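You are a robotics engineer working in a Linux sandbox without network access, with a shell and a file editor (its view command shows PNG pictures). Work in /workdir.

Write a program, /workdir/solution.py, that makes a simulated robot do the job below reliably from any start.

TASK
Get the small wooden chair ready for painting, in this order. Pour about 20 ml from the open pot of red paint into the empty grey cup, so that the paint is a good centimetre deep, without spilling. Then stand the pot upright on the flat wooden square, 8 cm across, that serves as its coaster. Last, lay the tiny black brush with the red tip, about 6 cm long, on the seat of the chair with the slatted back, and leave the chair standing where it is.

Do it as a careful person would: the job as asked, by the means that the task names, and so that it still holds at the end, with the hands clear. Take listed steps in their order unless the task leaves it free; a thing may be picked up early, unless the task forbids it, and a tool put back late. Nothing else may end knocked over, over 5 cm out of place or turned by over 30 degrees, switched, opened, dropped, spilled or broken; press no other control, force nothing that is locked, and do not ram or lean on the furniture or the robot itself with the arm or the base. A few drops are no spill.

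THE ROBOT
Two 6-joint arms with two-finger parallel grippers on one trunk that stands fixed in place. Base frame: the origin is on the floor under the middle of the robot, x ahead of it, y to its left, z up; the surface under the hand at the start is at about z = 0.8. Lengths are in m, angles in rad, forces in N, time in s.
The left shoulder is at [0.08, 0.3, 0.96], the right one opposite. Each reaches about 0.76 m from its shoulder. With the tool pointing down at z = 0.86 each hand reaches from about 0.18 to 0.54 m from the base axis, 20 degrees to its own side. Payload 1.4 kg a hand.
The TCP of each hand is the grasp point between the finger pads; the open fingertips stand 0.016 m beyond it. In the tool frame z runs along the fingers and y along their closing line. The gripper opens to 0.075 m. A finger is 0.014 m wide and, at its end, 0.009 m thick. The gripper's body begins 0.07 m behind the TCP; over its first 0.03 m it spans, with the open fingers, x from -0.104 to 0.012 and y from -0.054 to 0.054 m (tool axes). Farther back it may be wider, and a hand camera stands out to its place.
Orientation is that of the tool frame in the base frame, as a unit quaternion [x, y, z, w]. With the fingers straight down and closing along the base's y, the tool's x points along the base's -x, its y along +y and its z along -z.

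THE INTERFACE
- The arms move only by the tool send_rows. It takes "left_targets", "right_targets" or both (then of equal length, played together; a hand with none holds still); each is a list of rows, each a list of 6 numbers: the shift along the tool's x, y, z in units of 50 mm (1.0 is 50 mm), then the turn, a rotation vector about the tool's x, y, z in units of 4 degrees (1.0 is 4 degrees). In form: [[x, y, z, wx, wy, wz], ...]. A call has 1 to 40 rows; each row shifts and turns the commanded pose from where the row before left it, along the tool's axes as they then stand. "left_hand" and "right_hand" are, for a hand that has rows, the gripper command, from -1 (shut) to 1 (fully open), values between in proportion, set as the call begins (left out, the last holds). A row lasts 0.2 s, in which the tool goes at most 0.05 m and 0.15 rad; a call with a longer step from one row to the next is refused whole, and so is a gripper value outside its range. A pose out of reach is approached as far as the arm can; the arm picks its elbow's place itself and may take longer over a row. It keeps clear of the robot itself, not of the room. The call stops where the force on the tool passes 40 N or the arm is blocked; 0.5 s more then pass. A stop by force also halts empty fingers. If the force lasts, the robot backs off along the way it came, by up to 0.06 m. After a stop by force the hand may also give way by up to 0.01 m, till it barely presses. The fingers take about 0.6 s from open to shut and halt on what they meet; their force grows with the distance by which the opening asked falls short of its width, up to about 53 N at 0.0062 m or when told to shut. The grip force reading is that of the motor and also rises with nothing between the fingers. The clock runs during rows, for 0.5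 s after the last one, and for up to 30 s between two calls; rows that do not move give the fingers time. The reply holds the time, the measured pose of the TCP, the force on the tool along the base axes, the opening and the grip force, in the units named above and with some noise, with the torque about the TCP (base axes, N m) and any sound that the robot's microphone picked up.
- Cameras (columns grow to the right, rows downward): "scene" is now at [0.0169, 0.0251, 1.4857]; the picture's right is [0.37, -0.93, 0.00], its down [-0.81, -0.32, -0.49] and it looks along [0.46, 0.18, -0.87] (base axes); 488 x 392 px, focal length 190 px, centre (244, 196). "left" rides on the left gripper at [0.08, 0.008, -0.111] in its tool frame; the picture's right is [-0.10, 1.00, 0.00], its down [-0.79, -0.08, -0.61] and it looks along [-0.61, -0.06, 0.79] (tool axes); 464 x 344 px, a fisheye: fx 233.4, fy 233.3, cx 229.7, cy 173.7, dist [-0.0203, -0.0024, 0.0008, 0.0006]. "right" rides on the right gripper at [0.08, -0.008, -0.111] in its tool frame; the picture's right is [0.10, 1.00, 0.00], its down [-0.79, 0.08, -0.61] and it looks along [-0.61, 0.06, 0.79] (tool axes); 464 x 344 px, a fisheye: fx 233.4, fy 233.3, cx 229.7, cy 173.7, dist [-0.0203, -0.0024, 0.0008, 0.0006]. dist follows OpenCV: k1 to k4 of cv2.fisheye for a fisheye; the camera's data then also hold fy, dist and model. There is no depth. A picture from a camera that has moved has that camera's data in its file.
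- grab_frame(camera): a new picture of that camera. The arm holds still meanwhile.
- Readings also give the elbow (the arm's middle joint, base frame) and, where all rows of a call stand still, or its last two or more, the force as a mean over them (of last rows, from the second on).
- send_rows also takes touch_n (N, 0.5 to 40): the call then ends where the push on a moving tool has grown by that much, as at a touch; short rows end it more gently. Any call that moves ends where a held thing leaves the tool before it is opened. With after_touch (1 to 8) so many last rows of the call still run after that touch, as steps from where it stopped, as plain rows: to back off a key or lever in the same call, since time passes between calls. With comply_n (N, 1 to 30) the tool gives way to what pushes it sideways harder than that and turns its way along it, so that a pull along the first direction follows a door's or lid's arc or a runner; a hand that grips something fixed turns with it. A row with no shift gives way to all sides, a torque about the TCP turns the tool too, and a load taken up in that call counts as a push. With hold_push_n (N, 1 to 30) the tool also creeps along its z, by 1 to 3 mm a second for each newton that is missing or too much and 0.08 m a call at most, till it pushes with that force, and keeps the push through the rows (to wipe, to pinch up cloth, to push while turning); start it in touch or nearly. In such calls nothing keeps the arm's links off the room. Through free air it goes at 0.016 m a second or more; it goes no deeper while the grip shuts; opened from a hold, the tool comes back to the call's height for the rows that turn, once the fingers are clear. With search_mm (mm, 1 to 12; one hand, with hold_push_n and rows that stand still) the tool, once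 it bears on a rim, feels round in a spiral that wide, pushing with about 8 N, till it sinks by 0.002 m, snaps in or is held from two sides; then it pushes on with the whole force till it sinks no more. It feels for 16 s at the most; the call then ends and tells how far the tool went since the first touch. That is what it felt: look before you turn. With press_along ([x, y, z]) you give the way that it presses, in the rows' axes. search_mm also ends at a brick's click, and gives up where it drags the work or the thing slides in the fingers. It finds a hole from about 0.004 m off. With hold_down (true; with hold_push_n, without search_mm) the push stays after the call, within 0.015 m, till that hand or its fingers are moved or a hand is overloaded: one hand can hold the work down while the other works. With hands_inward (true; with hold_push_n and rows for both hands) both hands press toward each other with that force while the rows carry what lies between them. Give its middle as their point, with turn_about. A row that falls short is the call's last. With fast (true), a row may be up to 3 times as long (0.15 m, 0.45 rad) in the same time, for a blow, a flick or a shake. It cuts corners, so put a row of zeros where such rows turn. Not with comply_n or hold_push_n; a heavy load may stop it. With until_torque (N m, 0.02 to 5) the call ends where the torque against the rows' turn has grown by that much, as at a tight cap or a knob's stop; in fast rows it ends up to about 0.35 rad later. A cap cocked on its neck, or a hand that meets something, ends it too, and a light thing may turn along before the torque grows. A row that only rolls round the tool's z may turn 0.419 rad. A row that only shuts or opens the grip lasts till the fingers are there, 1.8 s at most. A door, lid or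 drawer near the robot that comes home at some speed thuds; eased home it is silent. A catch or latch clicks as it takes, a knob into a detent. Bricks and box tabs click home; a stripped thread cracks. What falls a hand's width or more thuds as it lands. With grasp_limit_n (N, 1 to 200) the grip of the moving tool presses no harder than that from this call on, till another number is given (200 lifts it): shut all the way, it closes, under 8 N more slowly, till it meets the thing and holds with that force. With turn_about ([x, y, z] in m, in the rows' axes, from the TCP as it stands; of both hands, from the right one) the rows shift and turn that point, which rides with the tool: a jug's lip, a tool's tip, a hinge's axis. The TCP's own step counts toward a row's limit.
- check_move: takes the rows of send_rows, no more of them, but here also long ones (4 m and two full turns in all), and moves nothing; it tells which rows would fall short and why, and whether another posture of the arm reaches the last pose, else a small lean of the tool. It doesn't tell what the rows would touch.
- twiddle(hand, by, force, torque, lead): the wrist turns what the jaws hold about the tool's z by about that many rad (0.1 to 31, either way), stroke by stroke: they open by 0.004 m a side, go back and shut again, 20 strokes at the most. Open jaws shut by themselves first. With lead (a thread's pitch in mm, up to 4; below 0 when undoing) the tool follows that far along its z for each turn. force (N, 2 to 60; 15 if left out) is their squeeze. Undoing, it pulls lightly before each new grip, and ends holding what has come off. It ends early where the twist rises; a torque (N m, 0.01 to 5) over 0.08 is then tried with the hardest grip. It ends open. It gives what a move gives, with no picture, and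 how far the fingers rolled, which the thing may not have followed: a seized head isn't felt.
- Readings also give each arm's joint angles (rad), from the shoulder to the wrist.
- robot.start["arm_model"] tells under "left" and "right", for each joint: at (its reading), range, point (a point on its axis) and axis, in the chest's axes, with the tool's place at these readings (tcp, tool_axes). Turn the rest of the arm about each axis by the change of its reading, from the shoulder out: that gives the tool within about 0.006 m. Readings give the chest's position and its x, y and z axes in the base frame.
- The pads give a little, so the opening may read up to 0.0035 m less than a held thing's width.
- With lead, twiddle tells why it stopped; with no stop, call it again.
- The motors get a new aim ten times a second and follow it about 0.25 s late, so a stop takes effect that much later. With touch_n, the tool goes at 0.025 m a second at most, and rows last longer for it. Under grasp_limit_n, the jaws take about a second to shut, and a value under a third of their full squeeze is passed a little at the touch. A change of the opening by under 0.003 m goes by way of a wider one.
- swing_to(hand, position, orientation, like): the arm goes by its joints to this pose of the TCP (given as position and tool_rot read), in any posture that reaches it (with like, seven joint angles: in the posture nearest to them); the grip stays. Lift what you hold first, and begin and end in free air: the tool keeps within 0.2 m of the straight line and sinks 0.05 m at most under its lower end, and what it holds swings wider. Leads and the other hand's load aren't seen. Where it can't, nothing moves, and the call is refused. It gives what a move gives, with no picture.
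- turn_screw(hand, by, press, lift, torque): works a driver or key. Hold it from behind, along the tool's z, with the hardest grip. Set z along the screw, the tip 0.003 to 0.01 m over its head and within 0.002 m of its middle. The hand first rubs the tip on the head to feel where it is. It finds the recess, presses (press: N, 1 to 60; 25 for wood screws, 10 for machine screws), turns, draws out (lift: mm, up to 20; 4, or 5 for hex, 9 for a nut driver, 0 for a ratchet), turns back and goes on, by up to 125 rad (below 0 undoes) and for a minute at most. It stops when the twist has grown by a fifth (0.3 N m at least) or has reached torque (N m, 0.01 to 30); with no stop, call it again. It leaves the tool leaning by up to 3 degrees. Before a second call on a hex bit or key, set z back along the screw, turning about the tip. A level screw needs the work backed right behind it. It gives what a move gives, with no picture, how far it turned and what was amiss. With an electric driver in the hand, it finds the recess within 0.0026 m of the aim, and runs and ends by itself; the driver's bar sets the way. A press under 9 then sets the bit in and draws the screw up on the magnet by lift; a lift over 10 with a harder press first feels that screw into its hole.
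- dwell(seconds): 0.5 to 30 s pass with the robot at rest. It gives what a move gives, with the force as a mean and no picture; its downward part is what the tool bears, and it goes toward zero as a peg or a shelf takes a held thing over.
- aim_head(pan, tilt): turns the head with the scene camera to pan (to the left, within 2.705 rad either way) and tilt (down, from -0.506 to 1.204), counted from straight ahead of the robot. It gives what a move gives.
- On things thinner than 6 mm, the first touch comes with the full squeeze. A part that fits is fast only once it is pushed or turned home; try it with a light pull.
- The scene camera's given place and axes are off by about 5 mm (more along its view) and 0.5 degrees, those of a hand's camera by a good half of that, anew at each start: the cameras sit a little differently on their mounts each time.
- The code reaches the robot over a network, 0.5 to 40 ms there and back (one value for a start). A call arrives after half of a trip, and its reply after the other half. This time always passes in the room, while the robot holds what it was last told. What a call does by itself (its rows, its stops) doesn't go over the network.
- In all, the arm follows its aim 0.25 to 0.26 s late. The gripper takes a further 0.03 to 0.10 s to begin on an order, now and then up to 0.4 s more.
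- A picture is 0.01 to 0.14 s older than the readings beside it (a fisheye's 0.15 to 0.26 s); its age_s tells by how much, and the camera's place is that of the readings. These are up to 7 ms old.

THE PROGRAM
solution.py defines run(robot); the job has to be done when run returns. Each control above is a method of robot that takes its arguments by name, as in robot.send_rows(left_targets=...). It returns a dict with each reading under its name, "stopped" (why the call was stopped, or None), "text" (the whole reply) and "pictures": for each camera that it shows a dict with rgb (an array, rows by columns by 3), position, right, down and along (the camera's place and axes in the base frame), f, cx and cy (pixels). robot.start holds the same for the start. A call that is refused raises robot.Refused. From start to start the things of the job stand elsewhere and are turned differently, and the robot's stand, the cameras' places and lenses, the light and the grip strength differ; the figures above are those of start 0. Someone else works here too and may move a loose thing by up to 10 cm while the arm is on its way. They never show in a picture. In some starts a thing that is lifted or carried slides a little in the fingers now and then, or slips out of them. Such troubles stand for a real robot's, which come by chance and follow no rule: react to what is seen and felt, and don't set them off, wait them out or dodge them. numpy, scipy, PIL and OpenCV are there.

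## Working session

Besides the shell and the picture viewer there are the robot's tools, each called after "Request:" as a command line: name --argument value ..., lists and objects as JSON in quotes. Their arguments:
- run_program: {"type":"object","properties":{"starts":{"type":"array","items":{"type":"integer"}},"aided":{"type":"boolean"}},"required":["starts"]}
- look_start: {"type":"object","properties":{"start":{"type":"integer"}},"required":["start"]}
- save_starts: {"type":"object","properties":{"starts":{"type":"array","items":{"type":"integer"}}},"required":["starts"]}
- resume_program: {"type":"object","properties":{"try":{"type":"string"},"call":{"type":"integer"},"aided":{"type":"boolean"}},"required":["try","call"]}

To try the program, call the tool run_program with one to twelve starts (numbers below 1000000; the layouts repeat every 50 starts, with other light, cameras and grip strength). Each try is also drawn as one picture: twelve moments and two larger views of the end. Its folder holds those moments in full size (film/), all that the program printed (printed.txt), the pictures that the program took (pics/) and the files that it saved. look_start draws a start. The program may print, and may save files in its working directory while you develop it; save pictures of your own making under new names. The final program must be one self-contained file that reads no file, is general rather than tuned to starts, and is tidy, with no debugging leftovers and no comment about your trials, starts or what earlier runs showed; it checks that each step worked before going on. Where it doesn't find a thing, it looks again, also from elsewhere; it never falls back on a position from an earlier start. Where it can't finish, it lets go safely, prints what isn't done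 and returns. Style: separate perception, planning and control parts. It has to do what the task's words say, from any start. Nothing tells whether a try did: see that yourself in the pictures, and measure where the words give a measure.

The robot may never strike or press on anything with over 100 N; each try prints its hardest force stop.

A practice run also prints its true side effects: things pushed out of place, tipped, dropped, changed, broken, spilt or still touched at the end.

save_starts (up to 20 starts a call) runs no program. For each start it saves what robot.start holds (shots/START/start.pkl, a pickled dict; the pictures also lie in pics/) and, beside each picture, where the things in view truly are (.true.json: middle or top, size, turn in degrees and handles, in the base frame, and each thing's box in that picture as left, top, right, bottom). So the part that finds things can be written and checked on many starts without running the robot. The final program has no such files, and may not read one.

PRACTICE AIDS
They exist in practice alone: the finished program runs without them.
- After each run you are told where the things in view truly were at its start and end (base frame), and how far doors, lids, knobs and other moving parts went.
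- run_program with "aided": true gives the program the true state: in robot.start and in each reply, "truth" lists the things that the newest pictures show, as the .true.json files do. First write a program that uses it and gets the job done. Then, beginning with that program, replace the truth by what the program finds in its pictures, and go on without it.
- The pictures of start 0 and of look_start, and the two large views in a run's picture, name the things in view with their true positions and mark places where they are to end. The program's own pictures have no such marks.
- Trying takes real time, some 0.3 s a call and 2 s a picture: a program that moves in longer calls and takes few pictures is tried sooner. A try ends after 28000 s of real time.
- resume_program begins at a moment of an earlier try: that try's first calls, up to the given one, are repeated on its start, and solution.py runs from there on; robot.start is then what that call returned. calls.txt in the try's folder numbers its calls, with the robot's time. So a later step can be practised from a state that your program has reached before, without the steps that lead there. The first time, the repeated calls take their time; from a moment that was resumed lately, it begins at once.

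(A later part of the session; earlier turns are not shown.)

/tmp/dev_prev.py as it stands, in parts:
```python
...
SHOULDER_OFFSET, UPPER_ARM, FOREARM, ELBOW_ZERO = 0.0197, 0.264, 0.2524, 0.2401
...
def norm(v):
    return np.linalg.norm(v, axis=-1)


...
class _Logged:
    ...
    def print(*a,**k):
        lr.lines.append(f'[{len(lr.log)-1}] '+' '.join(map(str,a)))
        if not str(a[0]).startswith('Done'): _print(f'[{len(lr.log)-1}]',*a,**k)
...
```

Request:
run_program --starts '[245,239,251,254,222,230,249,238,240,241,242,243]'

```text
start 245: the program ran to its end; ended at 501 s after 190 calls; force stops 0; side effects: none; picture: runs/037_start245/film.png
truly, at the start (base frame, m): pot of red paint middle [0.623, 0.045, 0.823], turned -10.0 degrees; paint mixing cup middle [0.459, 0.004, 0.823], turned -175.0 degrees; seat blank middle [0.551, -0.182, 0.804], turned 31.0 degrees; stubby brush middle [0.576, 0.25, 0.802], turned 84.0 degrees; small wooden chair middle [0.565, 0.407, 0.885], turned -75.0 degrees; rinsing glass middle [0.715, 0.355, 0.846], turned 180.0 degrees; lid of the green paint middle [0.72, 0.245, 0.845], turned 180.0 degrees; pot of green paint middle [0.72, 0.245, 0.823], turned 180.0 degrees; lid of the red paint middle [0.75, 0.15, 0.806], turned -180.0 degrees; model table middle [0.76, 0.475, 0.85], turned 172.0 degrees; lid of the blue paint middle [0.8, 0.245, 0.845], turned 180.0 degrees; pot of blue paint middle [0.8, 0.245, 0.823], turned 180.0 degrees
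truly, at the end (base frame, m): pot of red paint middle [0.557, -0.18, 0.832], turned -23.0 degrees; paint mixing cup middle [0.459, 0.004, 0.823], turned -175.0 degrees; seat blank middle [0.552, -0.182, 0.804], turned 31.0 degrees; stubby brush middle [0.587, 0.419, 0.873], turned -54.0 degrees; small wooden chair middle [0.567, 0.4, 0.885], turned -78.0 degrees
truly, parts that move: teach arm hand turns from 0 (shut) to 110 (open) degrees: 0 at the start, 0 to 0 on the way, 0 at the end; teach arm fore link turns from 0 (shut) to 100 (open) degrees: 0 at the start, 0 to 0 on the way, 0 at the end; teach arm upper link turns from 0 (shut) to 60 (open) degrees: -0 at the start, -0 to -0 on the way, -0 at the end

start 239: the program ran to its end; ended at 558 s after 229 calls; force stops 0; side effects: none; picture: runs/037_start239/film.png
truly, at the start (base frame, m): pot of red paint middle [0.62, -0.204, 0.823], turned 179.0 degrees; paint mixing cup middle [0.496, -0.053, 0.823], turned -63.0 degrees; seat blank middle [0.674, -0.359, 0.804], turned -157.0 degrees; stubby brush middle [0.657, -0.045, 0.802], turned -155.0 degrees; small wooden chair middle [0.486, 0.232, 0.885], turned -139.0 degrees
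truly, at the end (base frame, m): pot of red paint middle [0.676, -0.358, 0.832], turned -29.0 degrees; paint mixing cup middle [0.496, -0.053, 0.823], turned -63.0 degrees; seat blank middle [0.674, -0.359, 0.804], turned -158.0 degrees; stubby brush middle [0.496, 0.209, 0.873], turned -127.0 degrees; small wooden chair middle [0.487, 0.233, 0.885], turned -139.0 degrees
truly, parts that move: teach arm hand turns from 0 (shut) to 110 (open) degrees: 0 at the start, 0 to 0 on the way, 0 at the end; teach arm fore link turns from 0 (shut) to 100 (open) degrees: 0 at the start, 0 to 0 on the way, 0 at the end; teach arm upper link turns from 0 (shut) to 60 (open) degrees: -0 at the start, -0 to -0 on the way, -0 at the end
[182] Trying again: the brush is not where it was put down.
[225] Trying again: the brush is nowhere to be seen.

start 251: the program ran to its end; ended at 515 s after 208 calls; force stops 0; side effects: none; picture: runs/037_start251/film.png
truly, at the start (base frame, m): pot of red paint middle [0.571, -0.218, 0.823], turned -3.0 degrees; paint mixing cup middle [0.466, 0.088, 0.823], turned -106.0 degrees; seat blank middle [0.636, -0.124, 0.804], turned 45.0 degrees; stubby brush middle [0.61, 0.081, 0.802], turned 15.0 degrees; small wooden chair middle [0.579, 0.17, 0.885], turned 34.0 degrees; rinsing glass middle [0.715, 0.305, 0.846], turned 180.0 degrees; lid of the green paint middle [0.72, 0.195, 0.845], turned 180.0 degrees; pot of green paint middle [0.72, 0.195, 0.823], turned 180.0 degrees; model table middle [0.76, 0.425, 0.85], turned 172.0 degrees; lid of the red paint middle [0.75, 0.1, 0.806], turned -180.0 degrees; lid of the blue paint middle [0.8, 0.195, 0.845], turned 180.0 degrees; pot of blue paint middle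 [0.8, 0.195, 0.823], turned 180.0 degrees
truly, at the end (base frame, m): pot of red paint middle [0.633, -0.119, 0.832], turned -145.0 degrees; paint mixing cup middle [0.466, 0.088, 0.823], turned -106.0 degrees; seat blank middle [0.637, -0.124, 0.804], turned 45.0 degrees; stubby brush middle [0.565, 0.187, 0.873], turned 3.0 degrees; small wooden chair middle [0.579, 0.17, 0.885], turned 34.0 degrees
truly, parts that move: teach arm fore link turns from 0 (shut) to 100 (open) degrees: 0 at the start, 0 to 0 on the way, 0 at the end; teach arm upper link turns from 0 (shut) to 60 (open) degrees: -0 at the start, -0 to -0 on the way, -0 at the end; teach arm hand turns from 0 (shut) to 110 (open) degrees: 0 at the start, 0 to 0 on the way, 0 at the end; teach arm swivel turns from 0 (shut) to -45 (open) degrees: -0 at the start, -0 to -0 on the way, -0 at the end
[164] Trying again: there is no way to bring the brush to the chair.

start 254: the program ran to its end; ended at 409 s after 150 calls; force stops 0; side effects: none; picture: runs/037_start254/film.png
truly, at the start (base frame, m): pot of red paint middle [0.533, -0.147, 0.823], turned -164.0 degrees; paint mixing cup middle [0.443, 0.012, 0.823], turned 1.0 degrees; seat blank middle [0.687, -0.023, 0.804], turned -39.0 degrees; stubby brush middle [0.475, 0.167, 0.802], turned -126.0 degrees; small wooden chair middle [0.565, 0.254, 0.885], turned -73.0 degrees; rinsing glass middle [0.665, 0.355, 0.846], turned 180.0 degrees; lid of the green paint middle [0.67, 0.245, 0.845], turned 180.0 degrees; pot of green paint middle [0.67, 0.245, 0.823], turned 180.0 degrees; lid of the red paint middle [0.7, 0.15, 0.806], turned -180.0 degrees; model table middle [0.71, 0.475, 0.85], turned 172.0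 degrees; lid of the blue paint middle [0.75, 0.245, 0.845], turned 180.0 degrees; pot of blue paint middle [0.75, 0.245, 0.823], turned 180.0 degrees
truly, at the end (base frame, m): pot of red paint middle [0.691, -0.02, 0.832], turned 88.0 degrees; paint mixing cup middle [0.443, 0.012, 0.823], turned 1.0 degrees; seat blank middle [0.689, -0.022, 0.804], turned -39.0 degrees; stubby brush middle [0.583, 0.259, 0.873], turned 128.0 degrees; small wooden chair middle [0.569, 0.254, 0.885], turned -70.0 degrees
truly, parts that move: teach arm fore link turns from 0 (shut) to 100 (open) degrees: 0 at the start, 0 to 0 on the way, 0 at the end; teach arm hand turns from 0 (shut) to 110 (open) degrees: 0 at the start, 0 to 0 on the way, 0 at the end; teach arm upper link turns from 0 (shut) to 60 (open) degrees: -0 at the start, -0 to -0 on the way, -0 at the end; teach arm swivel turns from 0 (shut) to -45 (open) degrees: -0 at the start, -0 to -0 on the way, -0 at the end

start 222: the program ran to its end; ended at 495 s after 189 calls; force stops 0; side effects: none; picture: runs/037_start222/film.png
truly, at the start (base frame, m): pot of red paint middle [0.454, -0.059, 0.823], turned 43.0 degrees; paint mixing cup middle [0.601, 0.107, 0.823], turned 127.0 degrees; seat blank middle [0.662, -0.238, 0.804], turned 82.0 degrees; stubby brush middle [0.461, 0.041, 0.802], turned -148.0 degrees; small wooden chair middle [0.584, 0.287, 0.885], turned -57.0 degrees; rinsing glass middle [0.715, 0.305, 0.846], turned 180.0 degrees; lid of the green paint middle [0.72, 0.195, 0.845], turned 180.0 degrees; pot of green paint middle [0.72, 0.195, 0.823], turned 180.0 degrees; model table middle [0.76, 0.425, 0.85], turned 172.0 degrees; lid of the red paint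 middle [0.75, 0.1, 0.806], turned -180.0 degrees; lid of the blue paint middle [0.8, 0.195, 0.845], turned 180.0 degrees; pot of blue paint middle [0.8, 0.195, 0.823], turned 180.0 degrees
truly, at the end (base frame, m): pot of red paint middle [0.667, -0.239, 0.832], turned 119.0 degrees; paint mixing cup middle [0.601, 0.107, 0.823], turned 127.0 degrees; seat blank middle [0.662, -0.238, 0.804], turned 82.0 degrees; stubby brush middle [0.598, 0.293, 0.873], turned 81.0 degrees; small wooden chair middle [0.578, 0.286, 0.885], turned -57.0 degrees
truly, parts that move: teach arm upper link turns from 0 (shut) to 60 (open) degrees: -0 at the start, -0 to -0 on the way, -0 at the end; teach arm fore link turns from 0 (shut) to 100 (open) degrees: 0 at the start, 0 to 0 on the way, 0 at the end; teach arm hand turns from 0 (shut) to 110 (open) degrees: 0 at the start, 0 to 0 on the way, 0 at the end

start 230: the program ran to its end; ended at 354 s after 129 calls; force stops 1, the hardest at 40 N; side effects: none; picture: runs/037_start230/film.png
truly, at the start (base frame, m): pot of red paint middle [0.504, -0.085, 0.823], turned -158.0 degrees; paint mixing cup middle [0.581, 0.004, 0.823], turned -125.0 degrees; seat blank middle [0.59, -0.268, 0.804], turned 73.0 degrees; stubby brush middle [0.369, 0.166, 0.802], turned -97.0 degrees; small wooden chair middle [0.557, 0.35, 0.885], turned -103.0 degrees; rinsing glass middle [0.665, 0.355, 0.846], turned 180.0 degrees; lid of the green paint middle [0.67, 0.245, 0.845], turned 180.0 degrees; pot of green paint middle [0.67, 0.245, 0.823], turned 180.0 degrees; lid of the red paint middle [0.7, 0.15, 0.806], turned -180.0 degrees; lid of the blue paint middle [0.75, 0.245, 0.845], turned 180.0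 degrees; model table middle [0.71, 0.475, 0.85], turned 172.0 degrees; pot of blue paint middle [0.75, 0.245, 0.823], turned 180.0 degrees; red art brush middle [0.825, 0.315, 0.805], turned 3.0 degrees
truly, at the end (base frame, m): pot of red paint middle [0.594, -0.27, 0.832], turned -173.0 degrees; paint mixing cup middle [0.581, 0.004, 0.823], turned -125.0 degrees; seat blank middle [0.59, -0.268, 0.804], turned 73.0 degrees; stubby brush middle [0.579, 0.346, 0.873], turned 107.0 degrees; small wooden chair middle [0.557, 0.351, 0.885], turned -103.0 degrees
truly, parts that move: teach arm fore link turns from 0 (shut) to 100 (open) degrees: 0 at the start, 0 to 0 on the way, 0 at the end; teach arm hand turns from 0 (shut) to 110 (open) degrees: 0 at the start, 0 to 0 on the way, 0 at the end; teach arm swivel turns from 0 (shut) to -45 (open) degrees: -0 at the start, -0 to -0 on the way, -0 at the end; teach arm upper link turns from 0 (shut) to 60 (open) degrees: -0 at the start, -0 to -0 on the way, -0 at the end; turntable plate turns from 0 (shut) to 90 (open) degrees: 0 at the start, 0 to 0 on the way, 0 at the end
[81] Trying again: the right arm stopped: stopped in row 4 (right hand): the force on the tool passed its limit at 40 N (the readings are from after the stop); the commanded pose is now the measured one.

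start 249: the program ran to its end; ended at 398 s after 147 calls; force stops 0; side effects: none; picture: runs/037_start249/film.png
truly, at the start (base frame, m): pot of red paint middle [0.466, -0.121, 0.823], turned 96.0 degrees; paint mixing cup middle [0.461, 0.158, 0.823], turned 53.0 degrees; seat blank middle [0.663, 0.017, 0.804], turned -156.0 degrees; stubby brush middle [0.448, 0.071, 0.802], turned 170.0 degrees; small wooden chair middle [0.551, 0.271, 0.885], turned 119.0 degrees; lid of the green paint middle [0.67, 0.295, 0.845], turned 180.0 degrees; pot of green paint middle [0.67, 0.295, 0.823], turned 180.0 degrees; rinsing glass middle [0.665, 0.405, 0.846], turned 180.0 degrees; lid of the red paint middle [0.7, 0.2, 0.806], turned -180.0 degrees; lid of the blue paint middle [0.75, 0.295, 0.845], turned 180.0 degrees; pot of blue paint middle [0.75, 0.295, 0.823], turned 180.0 degrees; model table middle [0.71, 0.525, 0.85], turned 172.0 degrees
truly, at the end (base frame, m): pot of red paint middle [0.673, 0.015, 0.832], turned 155.0 degrees; paint mixing cup middle [0.461, 0.158, 0.823], turned 53.0 degrees; seat blank middle [0.671, 0.014, 0.804], turned -156.0 degrees; stubby brush middle [0.533, 0.261, 0.873], turned 89.0 degrees; small wooden chair middle [0.549, 0.271, 0.885], turned 119.0 degrees
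truly, parts that move: teach arm fore link turns from 0 (shut) to 100 (open) degrees: 0 at the start, 0 to 0 on the way, 0 at the end; teach arm hand turns from 0 (shut) to 110 (open) degrees: 0 at the start, 0 to 0 on the way, 0 at the end; teach arm upper link turns from 0 (shut) to 60 (open) degrees: -0 at the start, -0 to -0 on the way, -0 at the end; teach arm swivel turns from 0 (shut) to -45 (open) degrees: -0 at the start, -0 to -0 on the way, -0 at the end

start 238: the program ran to its end; ended at 376 s after 155 calls; force stops 0; side effects: none; picture: runs/037_start238/film.png
truly, at the start (base frame, m): pot of red paint middle [0.476, -0.143, 0.823], turned -112.0 degrees; paint mixing cup middle [0.481, 0.064, 0.823], turned -16.0 degrees; seat blank middle [0.664, -0.077, 0.804], turned -134.0 degrees; stubby brush middle [0.331, 0.008, 0.802], turned -145.0 degrees; small wooden chair middle [0.426, 0.165, 0.885], turned 92.0 degrees; rinsing glass middle [0.615, 0.305, 0.846], turned 180.0 degrees; lid of the green paint middle [0.62, 0.195, 0.845], turned 180.0 degrees; pot of green paint middle [0.62, 0.195, 0.823], turned 180.0 degrees; model table middle [0.66, 0.425, 0.85], turned 172.0 degrees; lid of the blue paint middle [0.7, 0.195, 0.845], turned 180.0 degrees; pot of blue paint middle [0.7, 0.195, 0.823], turned 180.0 degrees; lid of the red paint middle [0.65, 0.1, 0.806], turned -180.0 degrees; red art brush middle [0.775, 0.265, 0.805], turned 3.0 degrees; blue art brush middle [0.78, 0.305, 0.805], turned -3.0 degrees; beeswax block middle [0.625, 0.64, 0.811], turned -85.0 degrees; model stool middle [0.83, 0.39, 0.837], turned -168.0 degrees
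truly, at the end (base frame, m): pot of red paint middle [0.676, -0.074, 0.832], turned -64.0 degrees; paint mixing cup middle [0.481, 0.064, 0.823], turned -16.0 degrees; seat blank middle [0.668, -0.076, 0.804], turned -135.0 degrees; stubby brush middle [0.403, 0.166, 0.873], turned 64.0 degrees; small wooden chair middle [0.422, 0.168, 0.885], turned 93.0 degrees
truly, parts that move: teach arm hand turns from 0 (shut) to 110 (open) degrees: 0 at the start, 0 to 0 on the way, 0 at the end; teach arm fore link turns from 0 (shut) to 100 (open) degrees: 0 at the start, 0 to 0 on the way, 0 at the end; teach arm upper link turns from 0 (shut) to 60 (open) degrees: -0 at the start, -0 to -0 on the way, -0 at the end; teach arm swivel turns from 0 (shut) to -45 (open) degrees: -0 at the start, -0 to -0 on the way, -0 at the end

start 240: the program ran to its end; ended at 445 s after 192 calls; force stops 0; side effects: none; picture: runs/037_start240/film.png
truly, at the start (base frame, m): pot of red paint middle [0.5, -0.026, 0.823], turned -137.0 degrees; paint mixing cup middle [0.54, 0.235, 0.823], turned 178.0 degrees; seat blank middle [0.58, -0.18, 0.804], turned -2.0 degrees; stubby brush middle [0.451, 0.122, 0.802], turned -130.0 degrees; small wooden chair middle [0.595, 0.341, 0.885], turned -167.0 degrees; lid of the green paint middle [0.72, 0.295, 0.845], turned 180.0 degrees; pot of green paint middle [0.72, 0.295, 0.823], turned 180.0 degrees; rinsing glass middle [0.715, 0.405, 0.846], turned 180.0 degrees; lid of the red paint middle [0.75, 0.2, 0.806], turned -180.0 degrees; lid of the blue paint middle [0.8, 0.295, 0.845], turned 180.0 degrees; pot of blue paint middle [0.8, 0.295, 0.823], turned 180.0 degrees; model table middle [0.76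, 0.525, 0.85], turned 172.0 degrees
truly, at the end (base frame, m): pot of red paint middle [0.584, -0.179, 0.832], turned -38.0 degrees; paint mixing cup middle [0.54, 0.235, 0.823], turned 178.0 degrees; seat blank middle [0.582, -0.18, 0.804], turned -2.0 degrees; stubby brush middle [0.599, 0.321, 0.873], turned -149.0 degrees; small wooden chair middle [0.595, 0.341, 0.885], turned -167.0 degrees

start 241: the program ran to its end; ended at 378 s after 154 calls; force stops 0; side effects: none; picture: runs/037_start241/film.png
truly, at the start (base frame, m): pot of red paint middle [0.453, -0.044, 0.823], turned 134.0 degrees; paint mixing cup middle [0.617, 0.097, 0.823], turned 7.0 degrees; seat blank middle [0.561, -0.173, 0.804], turned -12.0 degrees; stubby brush middle [0.513, 0.113, 0.802], turned -13.0 degrees; small wooden chair middle [0.572, 0.369, 0.885], turned -10.0 degrees; rinsing glass middle [0.715, 0.355, 0.846], turned 180.0 degrees; lid of the green paint middle [0.72, 0.245, 0.845], turned 180.0 degrees; pot of green paint middle [0.72, 0.245, 0.823], turned 180.0 degrees; lid of the red paint middle [0.75, 0.15, 0.806], turned -180.0 degrees; model table middle [0.76, 0.475, 0.85], turned 172.0 degrees; lid of the blue paint middle [0.8, 0.245, 0.845], turned 180.0 degrees; pot of blue paint middle [0.8, 0.245, 0.823], turned 180.0 degrees
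truly, at the end (base frame, m): pot of red paint middle [0.565, -0.171, 0.832], turned 108.0 degrees; paint mixing cup middle [0.617, 0.097, 0.823], turned 7.0 degrees; seat blank middle [0.561, -0.173, 0.804], turned -12.0 degrees; stubby brush middle [0.574, 0.39, 0.873], turned -28.0 degrees; small wooden chair middle [0.572, 0.369, 0.885], turned -10.0 degrees
truly, parts that move: teach arm upper link turns from 0 (shut) to 60 (open) degrees: -0 at the start, -0 to -0 on the way, -0 at the end; teach arm fore link turns from 0 (shut) to 100 (open) degrees: 0 at the start, 0 to 0 on the way, 0 at the end; teach arm hand turns from 0 (shut) to 110 (open) degrees: 0 at the start, 0 to 0 on the way, 0 at the end

start 242: the program ran to its end; ended at 412 s after 140 calls; force stops 0; side effects: none; picture: runs/037_start242/film.png
truly, at the start (base frame, m): pot of red paint middle [0.451, -0.18, 0.823], turned 164.0 degrees; paint mixing cup middle [0.543, -0.04, 0.823], turned 151.0 degrees; seat blank middle [0.551, -0.248, 0.804], turned -29.0 degrees; stubby brush middle [0.42, 0.087, 0.802], turned 16.0 degrees; small wooden chair middle [0.488, 0.22, 0.885], turned -73.0 degrees; rinsing glass middle [0.665, 0.305, 0.846], turned 180.0 degrees; lid of the green paint middle [0.67, 0.195, 0.845], turned 180.0 degrees; pot of green paint middle [0.67, 0.195, 0.823], turned 180.0 degrees; model table middle [0.71, 0.425, 0.85], turned 172.0 degrees; lid of the red paint middle [0.7, 0.1, 0.806], turned -180.0 degrees
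truly, at the end (base frame, m): pot of red paint middle [0.555, -0.249, 0.832], turned -153.0 degrees; paint mixing cup middle [0.543, -0.04, 0.823], turned 151.0 degrees; seat blank middle [0.551, -0.248, 0.804], turned -29.0 degrees; stubby brush middle [0.506, 0.233, 0.873], turned -92.0 degrees; small wooden chair middle [0.488, 0.22, 0.885], turned -73.0 degrees
truly, parts that move: teach arm fore link turns from 0 (shut) to 100 (open) degrees: 0 at the start, 0 to 0 on the way, 0 at the end; teach arm hand turns from 0 (shut) to 110 (open) degrees: 0 at the start, 0 to 0 on the way, 0 at the end; teach arm upper link turns from 0 (shut) to 60 (open) degrees: -0 at the start, -0 to -0 on the way, -0 at the end

start 243: the program ran to its end; ended at 454 s after 191 calls; force stops 0; side effects: none; picture: runs/037_start243/film.png
truly, at the start (base frame, m): pot of red paint middle [0.516, 0.065, 0.823], turned 61.0 degrees; paint mixing cup middle [0.43, -0.021, 0.823], turned 16.0 degrees; seat blank middle [0.602, -0.25, 0.804], turned 123.0 degrees; stubby brush middle [0.442, 0.25, 0.802], turned -82.0 degrees; small wooden chair middle [0.55, 0.175, 0.885], turned -49.0 degrees; rinsing glass middle [0.665, 0.355, 0.846], turned 180.0 degrees; lid of the green paint middle [0.67, 0.245, 0.845], turned 180.0 degrees; pot of green paint middle [0.67, 0.245, 0.823], turned 180.0 degrees; lid of the red paint middle [0.7, 0.15, 0.806], turned -180.0 degrees; model table middle [0.71, 0.475, 0.85], turned 172.0 degrees; lid of the blue paint middle [0.75, 0.245, 0.845], turned 180.0 degrees; pot of blue paint middle [0.75, 0.245, 0.823], turned 180.0 degrees; red art brush middle [0.825, 0.315, 0.805], turned 3.0 degrees
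truly, at the end (base frame, m): pot of red paint middle [0.602, -0.245, 0.832], turned -68.0 degrees; paint mixing cup middle [0.43, -0.021, 0.823], turned 16.0 degrees; seat blank middle [0.602, -0.25, 0.804], turned 123.0 degrees; stubby brush middle [0.569, 0.187, 0.873], turned -79.0 degrees; small wooden chair middle [0.548, 0.174, 0.885], turned -48.0 degrees
truly, parts that move: teach arm hand turns from 0 (shut) to 110 (open) degrees: 0 at the start, 0 to 0 on the way, 0 at the end; teach arm fore link turns from 0 (shut) to 100 (open) degrees: 0 at the start, 0 to 0 on the way, 0 at the end
```

```bash
cd /workdir && python -m dev.sum 037 | cut -c1-520; awk -F'[][]' '$2>=58 && $2<=92' runs/037_start230/notes.txt | cut -c1-140; python - <<'E'
from dev.view import *
R=Run('037_start230')
for i in range(68,84):
    k,a,r=R.L[i]
    print(i,k,r['right_position'],r['right_contact_force'],r['right_gripper_width'],len(a.get('right_targets',[])) if a else '')
E
```

```text
== 037_start222 [10] pot left p30 l0 stop [0.44,0.15,0.8] | [35] touch [1.8,-0.3,7.3] | [43] pot left p5 l0 | [46] sight cup NONE w75.2 | [74] depth 52.6 12.9 12.3 | [89] depth 60. 20.9 21.8 | [93] pot left p5 l-0 stop [0.44,-0.03,0.8] | [106] touch [1.1,-1.5,8.2] | [115] pot right p44 l0 | [140] touch [5.,-0.5,1.6] | [147] on coaster [0.5,-4.7,9.6] | [148] brush left p20 l0 | [151] sight cup NONE w24.2 | [182] touch [-0.6,-0.7,-1.7] | [189] on seat [14.6,-4.6,66.1] | cpu 112
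== 037_start230 [10] pot right p15 l0 | [40] depth 52.4 12.9 12.7 | [55] depth 59.4 20.4 21.6 | [59] pot right p15 l-1 | [73] touch [4.,-0.3,-3.8] | [81] Trying again: the right arm stopped: stopped in row 4 (right hand): the force on the tool passed its limit at 40 N (the readings are from after the stop); the commanded pose is now the measured one. | [86] brush left p20 l0 | [122] touch [-0.3,0.6,-2.2] | [129] on seat [13.5,2.1,67.5] | cpu 76
== 037_start238 [10] pot right p10 l0 | [41] depth 52.7 13.6 14.3 | [56] depth 59. 20. 21.1 | [60] pot right p8 l-0 stop [0.44,-0.06,0.8] | [77] touch [-0.2,-0.6,-1.7] | [85] pot right p50 l0 | [110] touch [3.3,2.3,1.4] | [117] on coaster [5.1,-3.9,10.3] | [118] brush left p0 l0 | [121] sight cup NONE w24.1 | [121] sight chair NONE w24.1 | [148] touch [-0.3,0.2,4.9] | [155] on seat [11.4,-0.1,71.5] | cpu 77
== 037_start239 [10] pot right p36 l0 stop [0.5,-0.21,0.8] | [32] touch [2.2,-0.4,12.] | [40] pot right p5 l0 | [43] sight cup NONE w74.6 | [71] depth 52.8 13.5 13.6 | [86] depth 59.1 19.8 20.4 | [90] pot right p5 l-0 stop [0.5,-0.33,0.8] | [103] touch [1.6,0.,4.1] | [111] pot right p44 l0 | [139] touch [3.1,-0.7,-0.6] | [146] on coaster [2.,2.6,8.8] | [147] brush right p40 l0 | [177] touch [1.,1.,0.2] | [181] sight brush NONE w17.4 | [182] Trying again: the brush is not where it was put down. | [225] Trying again:
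== 037_start240 [10] pot right p30 l0 stop [0.44,0.03,0.8] | [40] touch [1.7,1.8,-4.5] | [48] pot left p5 l0 | [79] depth 53.3 12.7 10.4 | [96] depth 61. 21.1 21. | [100] pot left p4 l-1 stop [0.44,0.21,0.8] | [114] touch [-0.4,-0.5,1.3] | [122] pot right p44 l0 | [150] touch [4.2,1.4,2.4] | [157] on coaster [2.1,0.3,9.8] | [158] brush left p30 l0 | [161] sight cup NONE w23.8 | [185] touch [3.5,-0.6,2.4] | [192] on seat [11.,0.7,70.1] | cpu 79
== 037_start241 [10] pot left p20 l0 | [41] depth 52.2 12.4 11.8 | [56] depth 60.1 21.2 22.5 | [60] pot left p20 l0 stop [0.5,0.03,0.8] | [77] touch [1.3,-0.6,1.8] | [85] pot right p36 l0 | [111] touch [3.9,2.4,1.1] | [118] on coaster [3.2,1.9,9.6] | [119] brush left p30 l0 | [122] sight cup NONE w23.9 | [147] touch [0.2,0.6,3.8] | [154] on seat [12.,-0.4,69.8] | cpu 67
== 037_start242 [10] pot right p5 l0 | [39] depth 51.9 12.5 12.7 | [54] depth 59.8 20.1 20.1 | [81] pot right p4 l-0 | [93] touch [1.6,0.7,2.7] | [100] on coaster [-0.2,-2.1,8.5] | [101] brush left p30 l0 | [133] touch [-0.4,0.2,-0.3] | [140] on seat [11.,3.4,67.6] | cpu 99
== 037_start243 [10] pot right p36 l0 stop [0.41,-0.15,0.8] | [38] touch [4.8,2.9,-0.1] | [46] pot right p5 l0 | [77] depth 52.5 13.1 13.3 | [92] depth 59.5 20. 20.3 | [96] pot right p5 l0 stop [0.44,-0.24,0.8] | [110] touch [0.1,-0.4,0.5] | [118] pot right p36 l0 | [143] touch [4.9,0.5,-1.1] | [150] on coaster [-0.4,4.4,7.6] | [151] brush left p20 l0 | [184] touch [2.2,-0.,-1.6] | [191] on seat [16.6,-3.1,71.] | cpu 87
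== 037_start245 [10] pot left p44 l0 stop [0.5,0.15,0.8] | [37] touch [4.9,-1.4,3.3] | [45] pot left p5 l0 | [48] sight cup NONE w74.5 | [78] depth 53.9 12.7 9.4 | [95] depth 61.3 20.7 19.3 | [99] pot left p4 l-1 stop [0.44,0.18,0.8] | [114] touch [-1.6,-1.4,-2.4] | [122] pot right p44 l0 | [147] touch [2.5,0.8,3.9] | [154] on coaster [0.5,1.9,11.3] | [155] brush left p20 l0 | [183] touch [2.,-0.3,7.8] | [190] on seat [15.2,15.4,74.3] | cpu 111
== 037_start249 [10] pot right p10 l0 | [24] sight chair NONE w46.0 | [41] depth 52.6 13.1 12.9 | [56] depth 59.7 20.2 20.7 | [60] pot right p10 l-0 stop [0.38,0.,0.8] | [71] touch [-0.4,0.2,10.1] | [79] pot left p44 l0 | [104] touch [3.7,-2.3,1.5] | [111] on coaster [0.6,1.2,10.3] | [112] brush left p10 l0 | [140] touch [0.2,-0.6,4.1] | [147] on seat [10.9,3.5,67.7] | cpu 101
== 037_start251 [11] pot right p30 l0 stop [0.5,-0.24,0.8] | [40] touch [2.3,-0.1,-1.1] | [48] pot right p5 l0 | [79] depth 52.4 13.1 13.3 | [94] depth 59.5 20.1 20.4 | [98] pot right p5 l0 stop [0.44,-0.03,0.8] | [113] touch [0.6,-0.4,1.6] | [121] pot right p44 l0 | [148] touch [4.8,1.9,-0.7] | [155] on coaster [3.6,1.4,7.1] | [164] Trying again: there is no way to bring the brush to the chair. | [174] brush left p40 l0 | [201] touch [2.3,-0.8,3.7] | [208] on seat [16.3,10.4,74.5] | cpu 115
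== 037_start254 [10] pot right p5 l0 | [42] depth 52.5 13. 13. | [57] depth 60. 20.5 20.8 | [61] pot right p5 l-1 stop [0.41,-0.09,0.8] | [74] touch [0.1,0.6,2.8] | [82] pot right p50 l0 | [106] touch [3.2,1.4,2.3] | [113] on coaster [5.4,6.9,6.] | [114] brush left p40 l0 | [117] sight chair NONE w24.0 | [142] touch [-1.,-0.6,2.3] | [150] on seat [6.6,-4.7,68.7] | cpu 110
[58] scene cup[597.,10.,-32.] coaster[603.,-265.,-16.] brush[381.,172.,-97.] chair[578.,353.,-14.]
[59] scene cup[597.,10.,-32.] coaster[603.,-265.,-16.] brush[381.,172.,-97.] chair[578.,353.,-14.]
[59] fetch pot right pitch 15 lean -1 stop None
[59] plan 0.6
[59] travel 45. 4. 53.4 52. 72.4
[61] hold pot 0.59 vis 0.88 d[0.4,-0.1,0.3] r[-0.2,-0.5,-0.1] w45.0
[61] sight coaster 0.72 vis 0.87 d[3.,-14.,8.6] r[1.1,-0.7,-0.9] w45.0
[61] plan 0.5
[61] travel 45. 4. 76.9 35.5 35.5
[63] hold pot 0.61 vis 0.88 d[-0.1,0.1,0.2] r[0.1,-0.1,0.] w45.0
[63] sight coaster 0.70 vis 0.76 d[1.3,-2.2,-4.4] r[0.6,-0.1,0.2] w45.0
[65] hold pot 0.61 vis 0.88 d[-0.1,-0.2,-0.1] r[-0.2,0.,-0.] w45.0
[65] sight coaster 0.73 vis 0.71 d[-0.6,-0.6,-2.8] r[0.2,-0.5,0.1] w45.0
[73] touch [4.,-0.3,-3.8]
[74] eased [5.6,-0.3,-3.2]
[77] sight pot 0.57 vis 1.00 d[3.5,1.,1.2] r[-1.6,-2.8,-0.1] w75.0
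[78] sight coaster 0.73 vis 0.73 d[-0.2,-0.2,2.2] r[0.4,-0.6,0.1] w75.0
[80] travel 45. 4. 120.1 110.7 110.7
[81] Trying again: the right arm stopped: stopped in row 4 (right hand): the force on the tool passed its limit at 40 N (the readings are fr
[83] travel 45. 4. 144.6 110.7 110.7
[85] scene cup[597.,10.,-32.] coaster[603.,-265.,-16.] brush[381.,172.,-97.] chair[578.,353.,-14.] pot[610.,-268.,12.]
[85] Done: standing the pot on its coaster.
[86] scene cup[597.,10.,-32.] coaster[603.,-265.,-16.] brush[381.,172.,-97.] chair[578.,353.,-14.] pot[610.,-268.,12.]
[86] fetch brush left pitch 20 lean 0 stop None
[87] plan 0.8
[87] travel 45. 4. 78.3 70.9 70.9
[89] sight brush 0.97 vis 1.00 d[-8.4,-13.1,2.1] r[-0.1,0.,1.6] w23.9
[89] plan 0.8
[89] travel 45. 4. 62.9 34.5 34.5
[91] sight brush 0.97 vis 1.00 d[-2.4,4.7,3.8] r[0.1,-0.,0.2] w23.9
68 send_rows [0.5998, -0.2687, 0.8577] [2.9, -0.6, -0.7] 0.045 5
69 send_rows [0.5997, -0.2699, 0.8538] [4.5, 0.3, -1.8] 0.045 5
70 send_rows [0.6001, -0.2689, 0.8513] [2.3, -0.1, 0.4] 0.045 5
71 send_rows [0.6019, -0.269, 0.8485] [2.3, -0.6, 2.0] 0.045 5
72 send_rows [0.6023, -0.2692, 0.8502] [8.8, 0.3, 0.2] 0.045 5
73 send_rows [0.6031, -0.2699, 0.8486] [5.7, 0.7, 4.7] 0.045 6
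74 send_rows [0.6047, -0.2699, 0.8492] [7.1, 0.7, 4.4] 0.045 5
75 send_rows [0.6038, -0.2698, 0.8475] [-6.7, 0.0, 0.6] 0.075 1
76 send_rows [0.5899, -0.2732, 0.8928] [7.4, -0.4, 0.1] 0.075 8Traceback (most recent call last):
  File "<stdin>", line 5, in <module>
KeyError: 'right_position'
```

```bash
cd /workdir && python - <<'E'
from dev.view import *
R=Run('037_start230')
for i in range(76,85):
    k,a,r=R.L[i]
    if 'right_position' in r:
        print(i,k,r['right_position'],r['right_contact_force'],r['right_wrist_torque'],r['right_joint angles'],r['right_elbow'],len(a.get('right_targets',[])) if a else '')
print(np.round(R.L[80][1]['right_targets'],2)); print(np.round(R.L[81][1]['right_targets'],2)); print(R.L[81][2]['text'][:900])
E
ls runs/037_start230/film; sed -n 76,86p runs/037_start230/calls.txt
```

```text
76 send_rows [0.5899, -0.2732, 0.8928] [7.4, -0.4, 0.1] [0.01, -0.03, -0.04] [0.037, 0.899, 0.0, 0.883, 0.967, 1.489, -0.138] [0.2869, -0.2921, 1.1216] 8
78 send_rows [0.5738, -0.2777, 0.9506] [7.3, 0.6, 1.2] [-0.04, 0.03, -0.01] [0.03, 0.798, 0.0, 0.84, 1.089, 1.489, -0.141] [0.2694, -0.2942, 1.146] 8
79 send_rows [0.5836, -0.278, 1.0059] [-6.5, 0.4, -4.0] [0.0, -0.31, 0.0] [0.026, 0.869, 0.0, 0.499, 1.285, 1.485, -0.141] [0.2844, -0.2938, 1.1305] 40
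80 send_rows [0.5863, -0.2785, 1.0151] [-9.3, -0.3, -4.4] [0.04, -0.36, -0.01] [0.026, 0.859, 0.0, 0.489, 1.276, 1.485, -0.141] [0.2801, -0.2951, 1.1301] 11
81 send_rows [0.5909, -0.28, 1.0023] [11.9, 1.1, 3.8] [0.02, 0.12, 0.01] [0.023, 0.883, 0.0, 0.496, 1.258, 1.485, -0.143] [0.2815, -0.293, 1.1284] 40
82 send_rows [0.5648, -0.2847, 1.0534] [-3.1, 0.3, -2.5] [-0.02, 0.0, -0.04] [0.012, 0.586, 0.0, 0.845, 1.089, 1.477, -0.154] [0.2262, -0.2979, 1.1796] 29
83 send_rows [0.5649, -0.2847, 1.0565] [3.1, 0.3, 0.8] [0.0, -0.01, -0.03] [0.012, 0.585, 0.0, 0.836, 1.093, 1.477, -0.154] [0.2262, -0.2979, 1.1796] 5
84 send_rows [0.2751, -0.345, 1.0092] [2.2, -0.1, 2.5] [-0.01, 0.05, 0.04] [-0.209, -0.475, 0.0, 2.096, 1.037, 1.566, -0.007] [-0.0396, -0.2775, 1.1945] 21
[[-0.06  0.   -0.12  0.04 -0.26 -0.02]
 [-0.01  0.   -0.02  0.01 -0.07 -0.01]
 [-0.01  0.   -0.02  0.01 -0.06 -0.01]
 [ 0.04 -0.    0.09 -0.03  0.2   0.02]
 [ 0.04 -0.    0.09 -0.03  0.2   0.02]
 [-0.01  0.   -0.02 -0.    0.    0.  ]
 [-0.01  0.   -0.01 -0.    0.    0.  ]
 [-0.    0.   -0.01 -0.    0.    0.  ]
 [-0.    0.   -0.01 -0.    0.    0.  ]
 [-0.    0.   -0.   -0.    0.    0.  ]
 [-0.    0.   -0.   -0.    0.    0.  ]]
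[[-0.27 -0.04 -0.21  0.16 -0.88 -0.03]
 [-0.02 -0.03 -0.04  0.06 -0.09  0.06]
 [-0.   -0.02 -0.04  0.05 -0.05  0.07]
 [ 0.02 -0.02 -0.04  0.04  0.01  0.06]
 [ 0.02 -0.01 -0.04  0.02  0.01  0.04]
 [ 0.02 -0.01 -0.04  0.02  0.01  0.04]
 [ 0.02 -0.01 -0.04  0.02  0.01  0.04]
 [ 0.02 -0.01 -0.04  0.02  0.01  0.04]
 [ 0.02 -0.01 -0.04  0.02  0.01  0.04]
 [ 0.02 -0.01 -0.04  0.02  0.01  0.04]
 [ 0.02 -0.01 -0.04  0.02  0.01  0.04]
 [ 0.02 -0.01 -0.04  0.02  0.01  0.04]
 [ 0.02 -0.01 -0.04  0.02  0.01  0.04]
 [ 0.02 -0.01 -0.04  0.02  0.01  0.04]
 [ 0.02 -0.01 -0.04  0.02  0.01  0.04]
 [ 0.02 -0.01 -0.04  0.02  0.01  0.04]
 [ 0.02 -0.01 -0.04  0.02  0.01  0.04]
 [ 0.02 -0.01 -0.04  0.02  0.01  0.04]
 [ 0.02 -0.01 -0.04  0.02  0.01  0.04]
 [ 0.02 -0.01 -0.04  0.02  0.01  0.04]
 [ 0.03 -0.01 -0.04  0.02  0.01  0.04]
 [ 0.03 -0.01 -0.04  0.02  0.01  0.04]
 [ 0.03 -0.01 -0.04  0.02  0.01  0.04]
 [ 0.04 -0.02 -0.05  0.03  0.01  0.05]
 [ 0.04 -0.02 -0.06  0.03  0.02  0.06]
 [ 0.05 -0.02 -0.06  0.04  0.02  0.07]
 [ 0.06 -0.02 -0.07  0.04  0.02  0.08]
 [ 0.07 -0.03 -0.08  0.05  0.02  0.09]
 [ 0.09 -0.03 -0.09  0.06  0.03  0.1 ]
 [ 0.1  -0.04 -0.1   0.06  0.03  0.12]
 [ 0.13 -0.04 -0.12  0.07  0.03  0.13]
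 [ 0.15 -0.05 -0.13  0.09  0.04  0.15]
 [ 0.19 -0.05 -0.14  0.1   0.05  0.18]
 [ 0.23 -0.06 -0.15  0.11  0.05  0.21]
 [ 0.28 -0.06 -0.16  0.13  0.06  0.24]
 [ 0.34 -0.07 -0.17  0.15  0.07  0.27]
 [ 0.39 -0.08 -0.16  0.16  0.08  0.3 ]
 [ 0.41 -0.08 -0.13  0.16  0.08  0.3 ]
 [ 0.42 -0.07 -0.09  0.16  0.08  0.3 ]
 [ 0.44 -0.07 -0.06  0.16  0.07  0.3 ]]
time_s: 220.5
left_position: [0.1472, 0.4974, 1.0047]
left_tool_rot: [-0.53, 0.819, 0.121, 0.183]
left_contact_force: [-0.5, 0.1, -0.3]
left_wrist_torque: [-0.02, 0.01, -0.01]
left_gripper_width: 0.0751
left_grasp_force: 0.0
left_joint angles: [-1.15, -0.454, 0.0, 2.093, 1.061, 1.574, -0.003]
left_elbow: [0.0211, 0.2121, 1.196]
right_position: [0.5909, -0.28, 1.0023]
right_tool_rot: [-0.09, 0.963, 0.027, 0.252]
right_contact_force: [11.9, 1.1, 3.8]
right_wrist_torque: [0.02, 0.12, 0.01]
right_gripper_width: 0.075
right_grasp_force: 0.2
right_joint angles: [0.023, 0.883, 0.0, 0.496, 1.258, 1.485, -0.143]
right_elbow: [0.2815, -0.293, 1.1284]
right joints allow a turn about the tool's z of: [2.269, -1.92]
chest position: [-0.0, 0.0001, 0.96]
chest axes: [[1.0, 0.0, 0.0], [0.0, 1.0, 0.0], [0.0, 0.0, 1.0]]
head pan, tilt: [0.099, 0.62]
stops so far: 1, the hardest at 40 N
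stopped in row 4 (r
00_0s.png
01_16s.png
02_52s.png
03_77s.png
04_104s.png
05_130s.png
06_170s.png
07_184s.png
08_217s.png
09_251s.png
10_302s.png
11_354s.png
76 205.1 s send_rows
77 205.2 s grab_frame
78 207.7 s send_rows
79 216.5 s send_rows
80 219.2 s send_rows
81 220.5 s send_rows
82 226.9 s send_rows
83 228.4 s send_rows
84 233.2 s send_rows
85 233.2 s grab_frame
86 234.5 s grab_frame
```

```bash
cd /workdir && cat > dev/w8.py <<'E'
from dev.view import *
D=[]
for d in sorted(glob.glob('runs/0[23]*')):
    if not glob.glob(d+'/log.pkl') or d[5:8]<'026': continue
    R=Run(d[5:]); tags={}
    for j,k,a in R.N:
        if k!='moved': tags[j]=k
    for i,(k,a,r) in enumerate(R.L):
        if k!='send_rows': continue
        s='left' if 'left_targets' in a else 'right'
        D.append((r[s+'_joint angles'][3]-ELBOW_ZERO,norm(np.array(r[s+'_contact_force'])),r[s+'_position'][2],d[5:],i,tags.get(i,'')))
B=np.array([x[:3] for x in D])
for lo,hi in ((0,.25),(.25,.3),(.3,.35),(.35,.4),(.4,.5),(.5,.6),(.6,.8),(.8,3)):
    m=(B[:,0]>=lo)&(B[:,0]<hi); print(lo,hi,m.sum(),'high',(m&(B[:,2]>.94)).sum(),np.percentile(B[m,1],[50,90,100]) if m.any() else '')
print([(round(x[0],2),round(x[1]),round(x[2],2),x[3][2:],x[4],x[5]) for x in D if x[0]<.3][:70])
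E
python -m dev.w8
```

```text
0 0.25 8 high 2 [ 4.732  9.225 10.293]
0.25 0.3 13 high 4 [ 7.643 15.872 28.702]
0.3 0.35 14 high 9 [ 5.957 11.028 11.43 ]
0.35 0.4 18 high 7 [ 8.18  12.727 16.184]
0.4 0.5 113 high 27 [ 5.086 10.357 16.858]
0.5 0.6 194 high 35 [ 4.549  8.821 14.202]
0.6 0.8 723 high 98 [ 4.599  8.377 14.526]
0.8 3 5273 high 1185 [ 3.483  6.506 14.064]
[(0.26, 6, 0.9, '6_start24', 27, ''), (0.26, 6, 1.03, '8_start32', 145, 'travel'), (0.22, 1, 0.88, '9_start210', 61, ''), (0.26, 10, 0.88, '9_start210', 72, ''), (0.24, 8, 0.9, '9_start210', 73, ''), (0.24, 9, 0.87, '9_start210', 89, ''), (0.27, 6, 0.86, '9_start213', 27, ''), (0.28, 5, 0.88, '9_start213', 29, ''), (0.23, 3, 0.87, '9_start213', 38, ''), (0.19, 0, 0.87, '9_start213', 55, ''), (0.3, 8, 0.99, '9_start213', 78, ''), (0.27, 13, 0.92, '0_start214', 63, ''), (0.24, 6, 0.91, '0_start217', 60, ''), (0.28, 4, 0.91, '0_start217', 69, ''), (0.3, 17, 0.92, '0_start217', 70, ''), (0.26, 5, 0.91, '0_start217', 84, ''), (0.26, 8, 1.01, '7_start230', 79, ''), (0.25, 10, 1.02, '7_start230', 80, 'travel'), (0.26, 13, 1.0, '7_start230', 81, ''), (0.22, 3, 0.97, '7_start242', 58, 'travel'), (0.26, 29, 0.93, '7_start249', 27, '')]
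```

```bash
cd /workdir && awk -F'[][]' '$2>=147' runs/037_start239/notes.txt | grep -v travel | cut -c1-140; echo;  awk -F'[][]' '$2>=155 && $2<=185' runs/037_start251/notes.txt | grep -v travel | cut -c1-140; echo; awk -F'[][]' '$2>=54 && $2<=82' runs/037_start242/notes.txt | grep -v travel | cut -c1-140; python -m dev.full 037_start239:169,171,181 037_start245:174,176,178,187
```

```text
[147] scene cup[495.,-47.,-23.] coaster[673.,-353.,-67.] brush[654.,-41.,-157.] chair[488.,228.,-50.] pot[677.,-353.,-6.]
[147] fetch brush right pitch 40 lean 0 stop None
[148] plan 0.2
[150] sight brush 0.81 vis 1.00 d[3.5,8.3,4.9] r[0.3,-0.8,-2.6] w23.6
[150] sight cup 0.57 vis 0.55 d[-7.8,-5.3,-6.] r[1.2,-0.8,0.] w23.6
[150] plan 0.0173
[152] sight brush 0.79 vis 1.00 d[-3.6,0.7,-1.5] r[0.4,-1.,1.] w23.6
[154] sight brush 0.70 vis 1.00 d[0.9,1.7,-1.3] r[0.3,-0.9,0.4] w23.6
[164] plan 0.2
[166] sight chair 0.46 vis 0.98 d[-5.3,15.1,13.2] r[3.9,-0.9,-1.3] w3.4
[166] plan 0.2
[168] sight chair 0.46 vis 0.91 d[-4.,-2.6,-2.5] r[2.7,-0.8,0.1] w3.4
[170] sight chair 0.35 vis 0.84 d[-0.8,-3.,-1.7] r[0.7,0.2,0.3] w3.4
[177] touch [1.,1.,0.2]
[178] eased [1.2,0.6,1.]
[181] sight brush NONE w17.4
[182] Trying again: the brush is not where it was put down.
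[189] sight chair 0.58 vis 0.97 d[-0.1,-4.9,-5.] r[0.,0.4,3.1] w75.0
[189] seat None
[225] scene cup[495.,-47.,-23.] coaster[673.,-353.,-67.] chair[488.,228.,-50.] pot[677.,-353.,-6.]
[225] Trying again: the brush is nowhere to be seen.
[229] sight chair 0.57 vis 0.98 d[-1.,-4.6,-5.5] r[-0.3,0.6,3.5] w75.0
[229] seat [15.8,-6.9,70.]
[229] Done: laying the brush on the chair.

[155] on coaster [3.6,1.4,7.1]
[155] Done: standing the pot on its coaster.
[156] scene cup[469.,96.,-4.] coaster[639.,-118.,46.] brush[551.,195.,13.] chair[579.,181.,124.] pot[640.,-115.,18.]
[164] Trying again: there is no way to bring the brush to the chair.
[168] sight chair 0.57 vis 0.95 d[3.5,-7.8,-2.1] r[0.8,-1.6,0.4] w75.0
[168] seat None
[174] scene cup[469.,96.,-4.] coaster[639.,-118.,46.] pot[640.,-115.,18.] chair[579.,181.,124.] brush[619.,87.,16.]
[174] fetch brush left pitch 40 lean 0 stop None
[175] plan 0.2
[177] sight brush 0.83 vis 1.00 d[3.4,-12.3,0.3] r[0.1,-0.3,1.3] w24.0
[177] sight cup 0.79 vis 0.42 d[0.3,1.5,-3.9] r[1.,-0.4,0.] w24.0
[177] sight chair 0.47 vis 0.72 d[-1.1,1.1,-0.9] r[-0.7,-0.5,-0.8] w24.0
[177] plan 0.1
[179] sight brush 0.78 vis 1.00 d[-4.1,5.5,0.9] r[0.1,-0.3,-0.1] w24.0
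[181] sight brush 0.60 vis 1.00 d[0.9,0.9,0.1] r[0.1,-0.6,0.7] w24.0

[54] sight cup 0.73 vis 1.00 d[-1.9,-0.2,1.7] r[-0.4,0.2,0.] w45.9
[54] depth 59.8 20.1 20.1
[56] Done: pouring the paint.
[79] scene cup[537.,-43.,-34.] brush[406.,87.,17.] chair[481.,226.,17.] coaster[540.,-249.,62.]
[81] scene cup[537.,-43.,-34.] brush[406.,87.,17.] chair[481.,226.,17.] coaster[540.,-249.,62.]
[81] fetch pot right pitch 4 lean -0 stop None
[81] plan 0.9Traceback (most recent call last):
  File "<frozen runpy>", line 203, in _run_module_as_main
  File "<frozen runpy>", line 88, in _run_code
  File "/workdir/dev/full.py", line 6, in <module>
    sh=R.shot(abs(i)); im=sh['rgb'].copy(); P=Picture(sh)
  File "/workdir/dev/view.py", line 8, in shot
    def shot(s,i): return pic(s.L,i)
                          ~~~^^^^^^^
  File "/workdir/dev/tools.py", line 37, in pic
    def pic(L,i): return list(L[i][2]['pictures'].values())[0]
                         ~~~~~~~~~~~~~~~~~~~~~~~~~~~~~~~~~~^^^
IndexError: list index out of range
```

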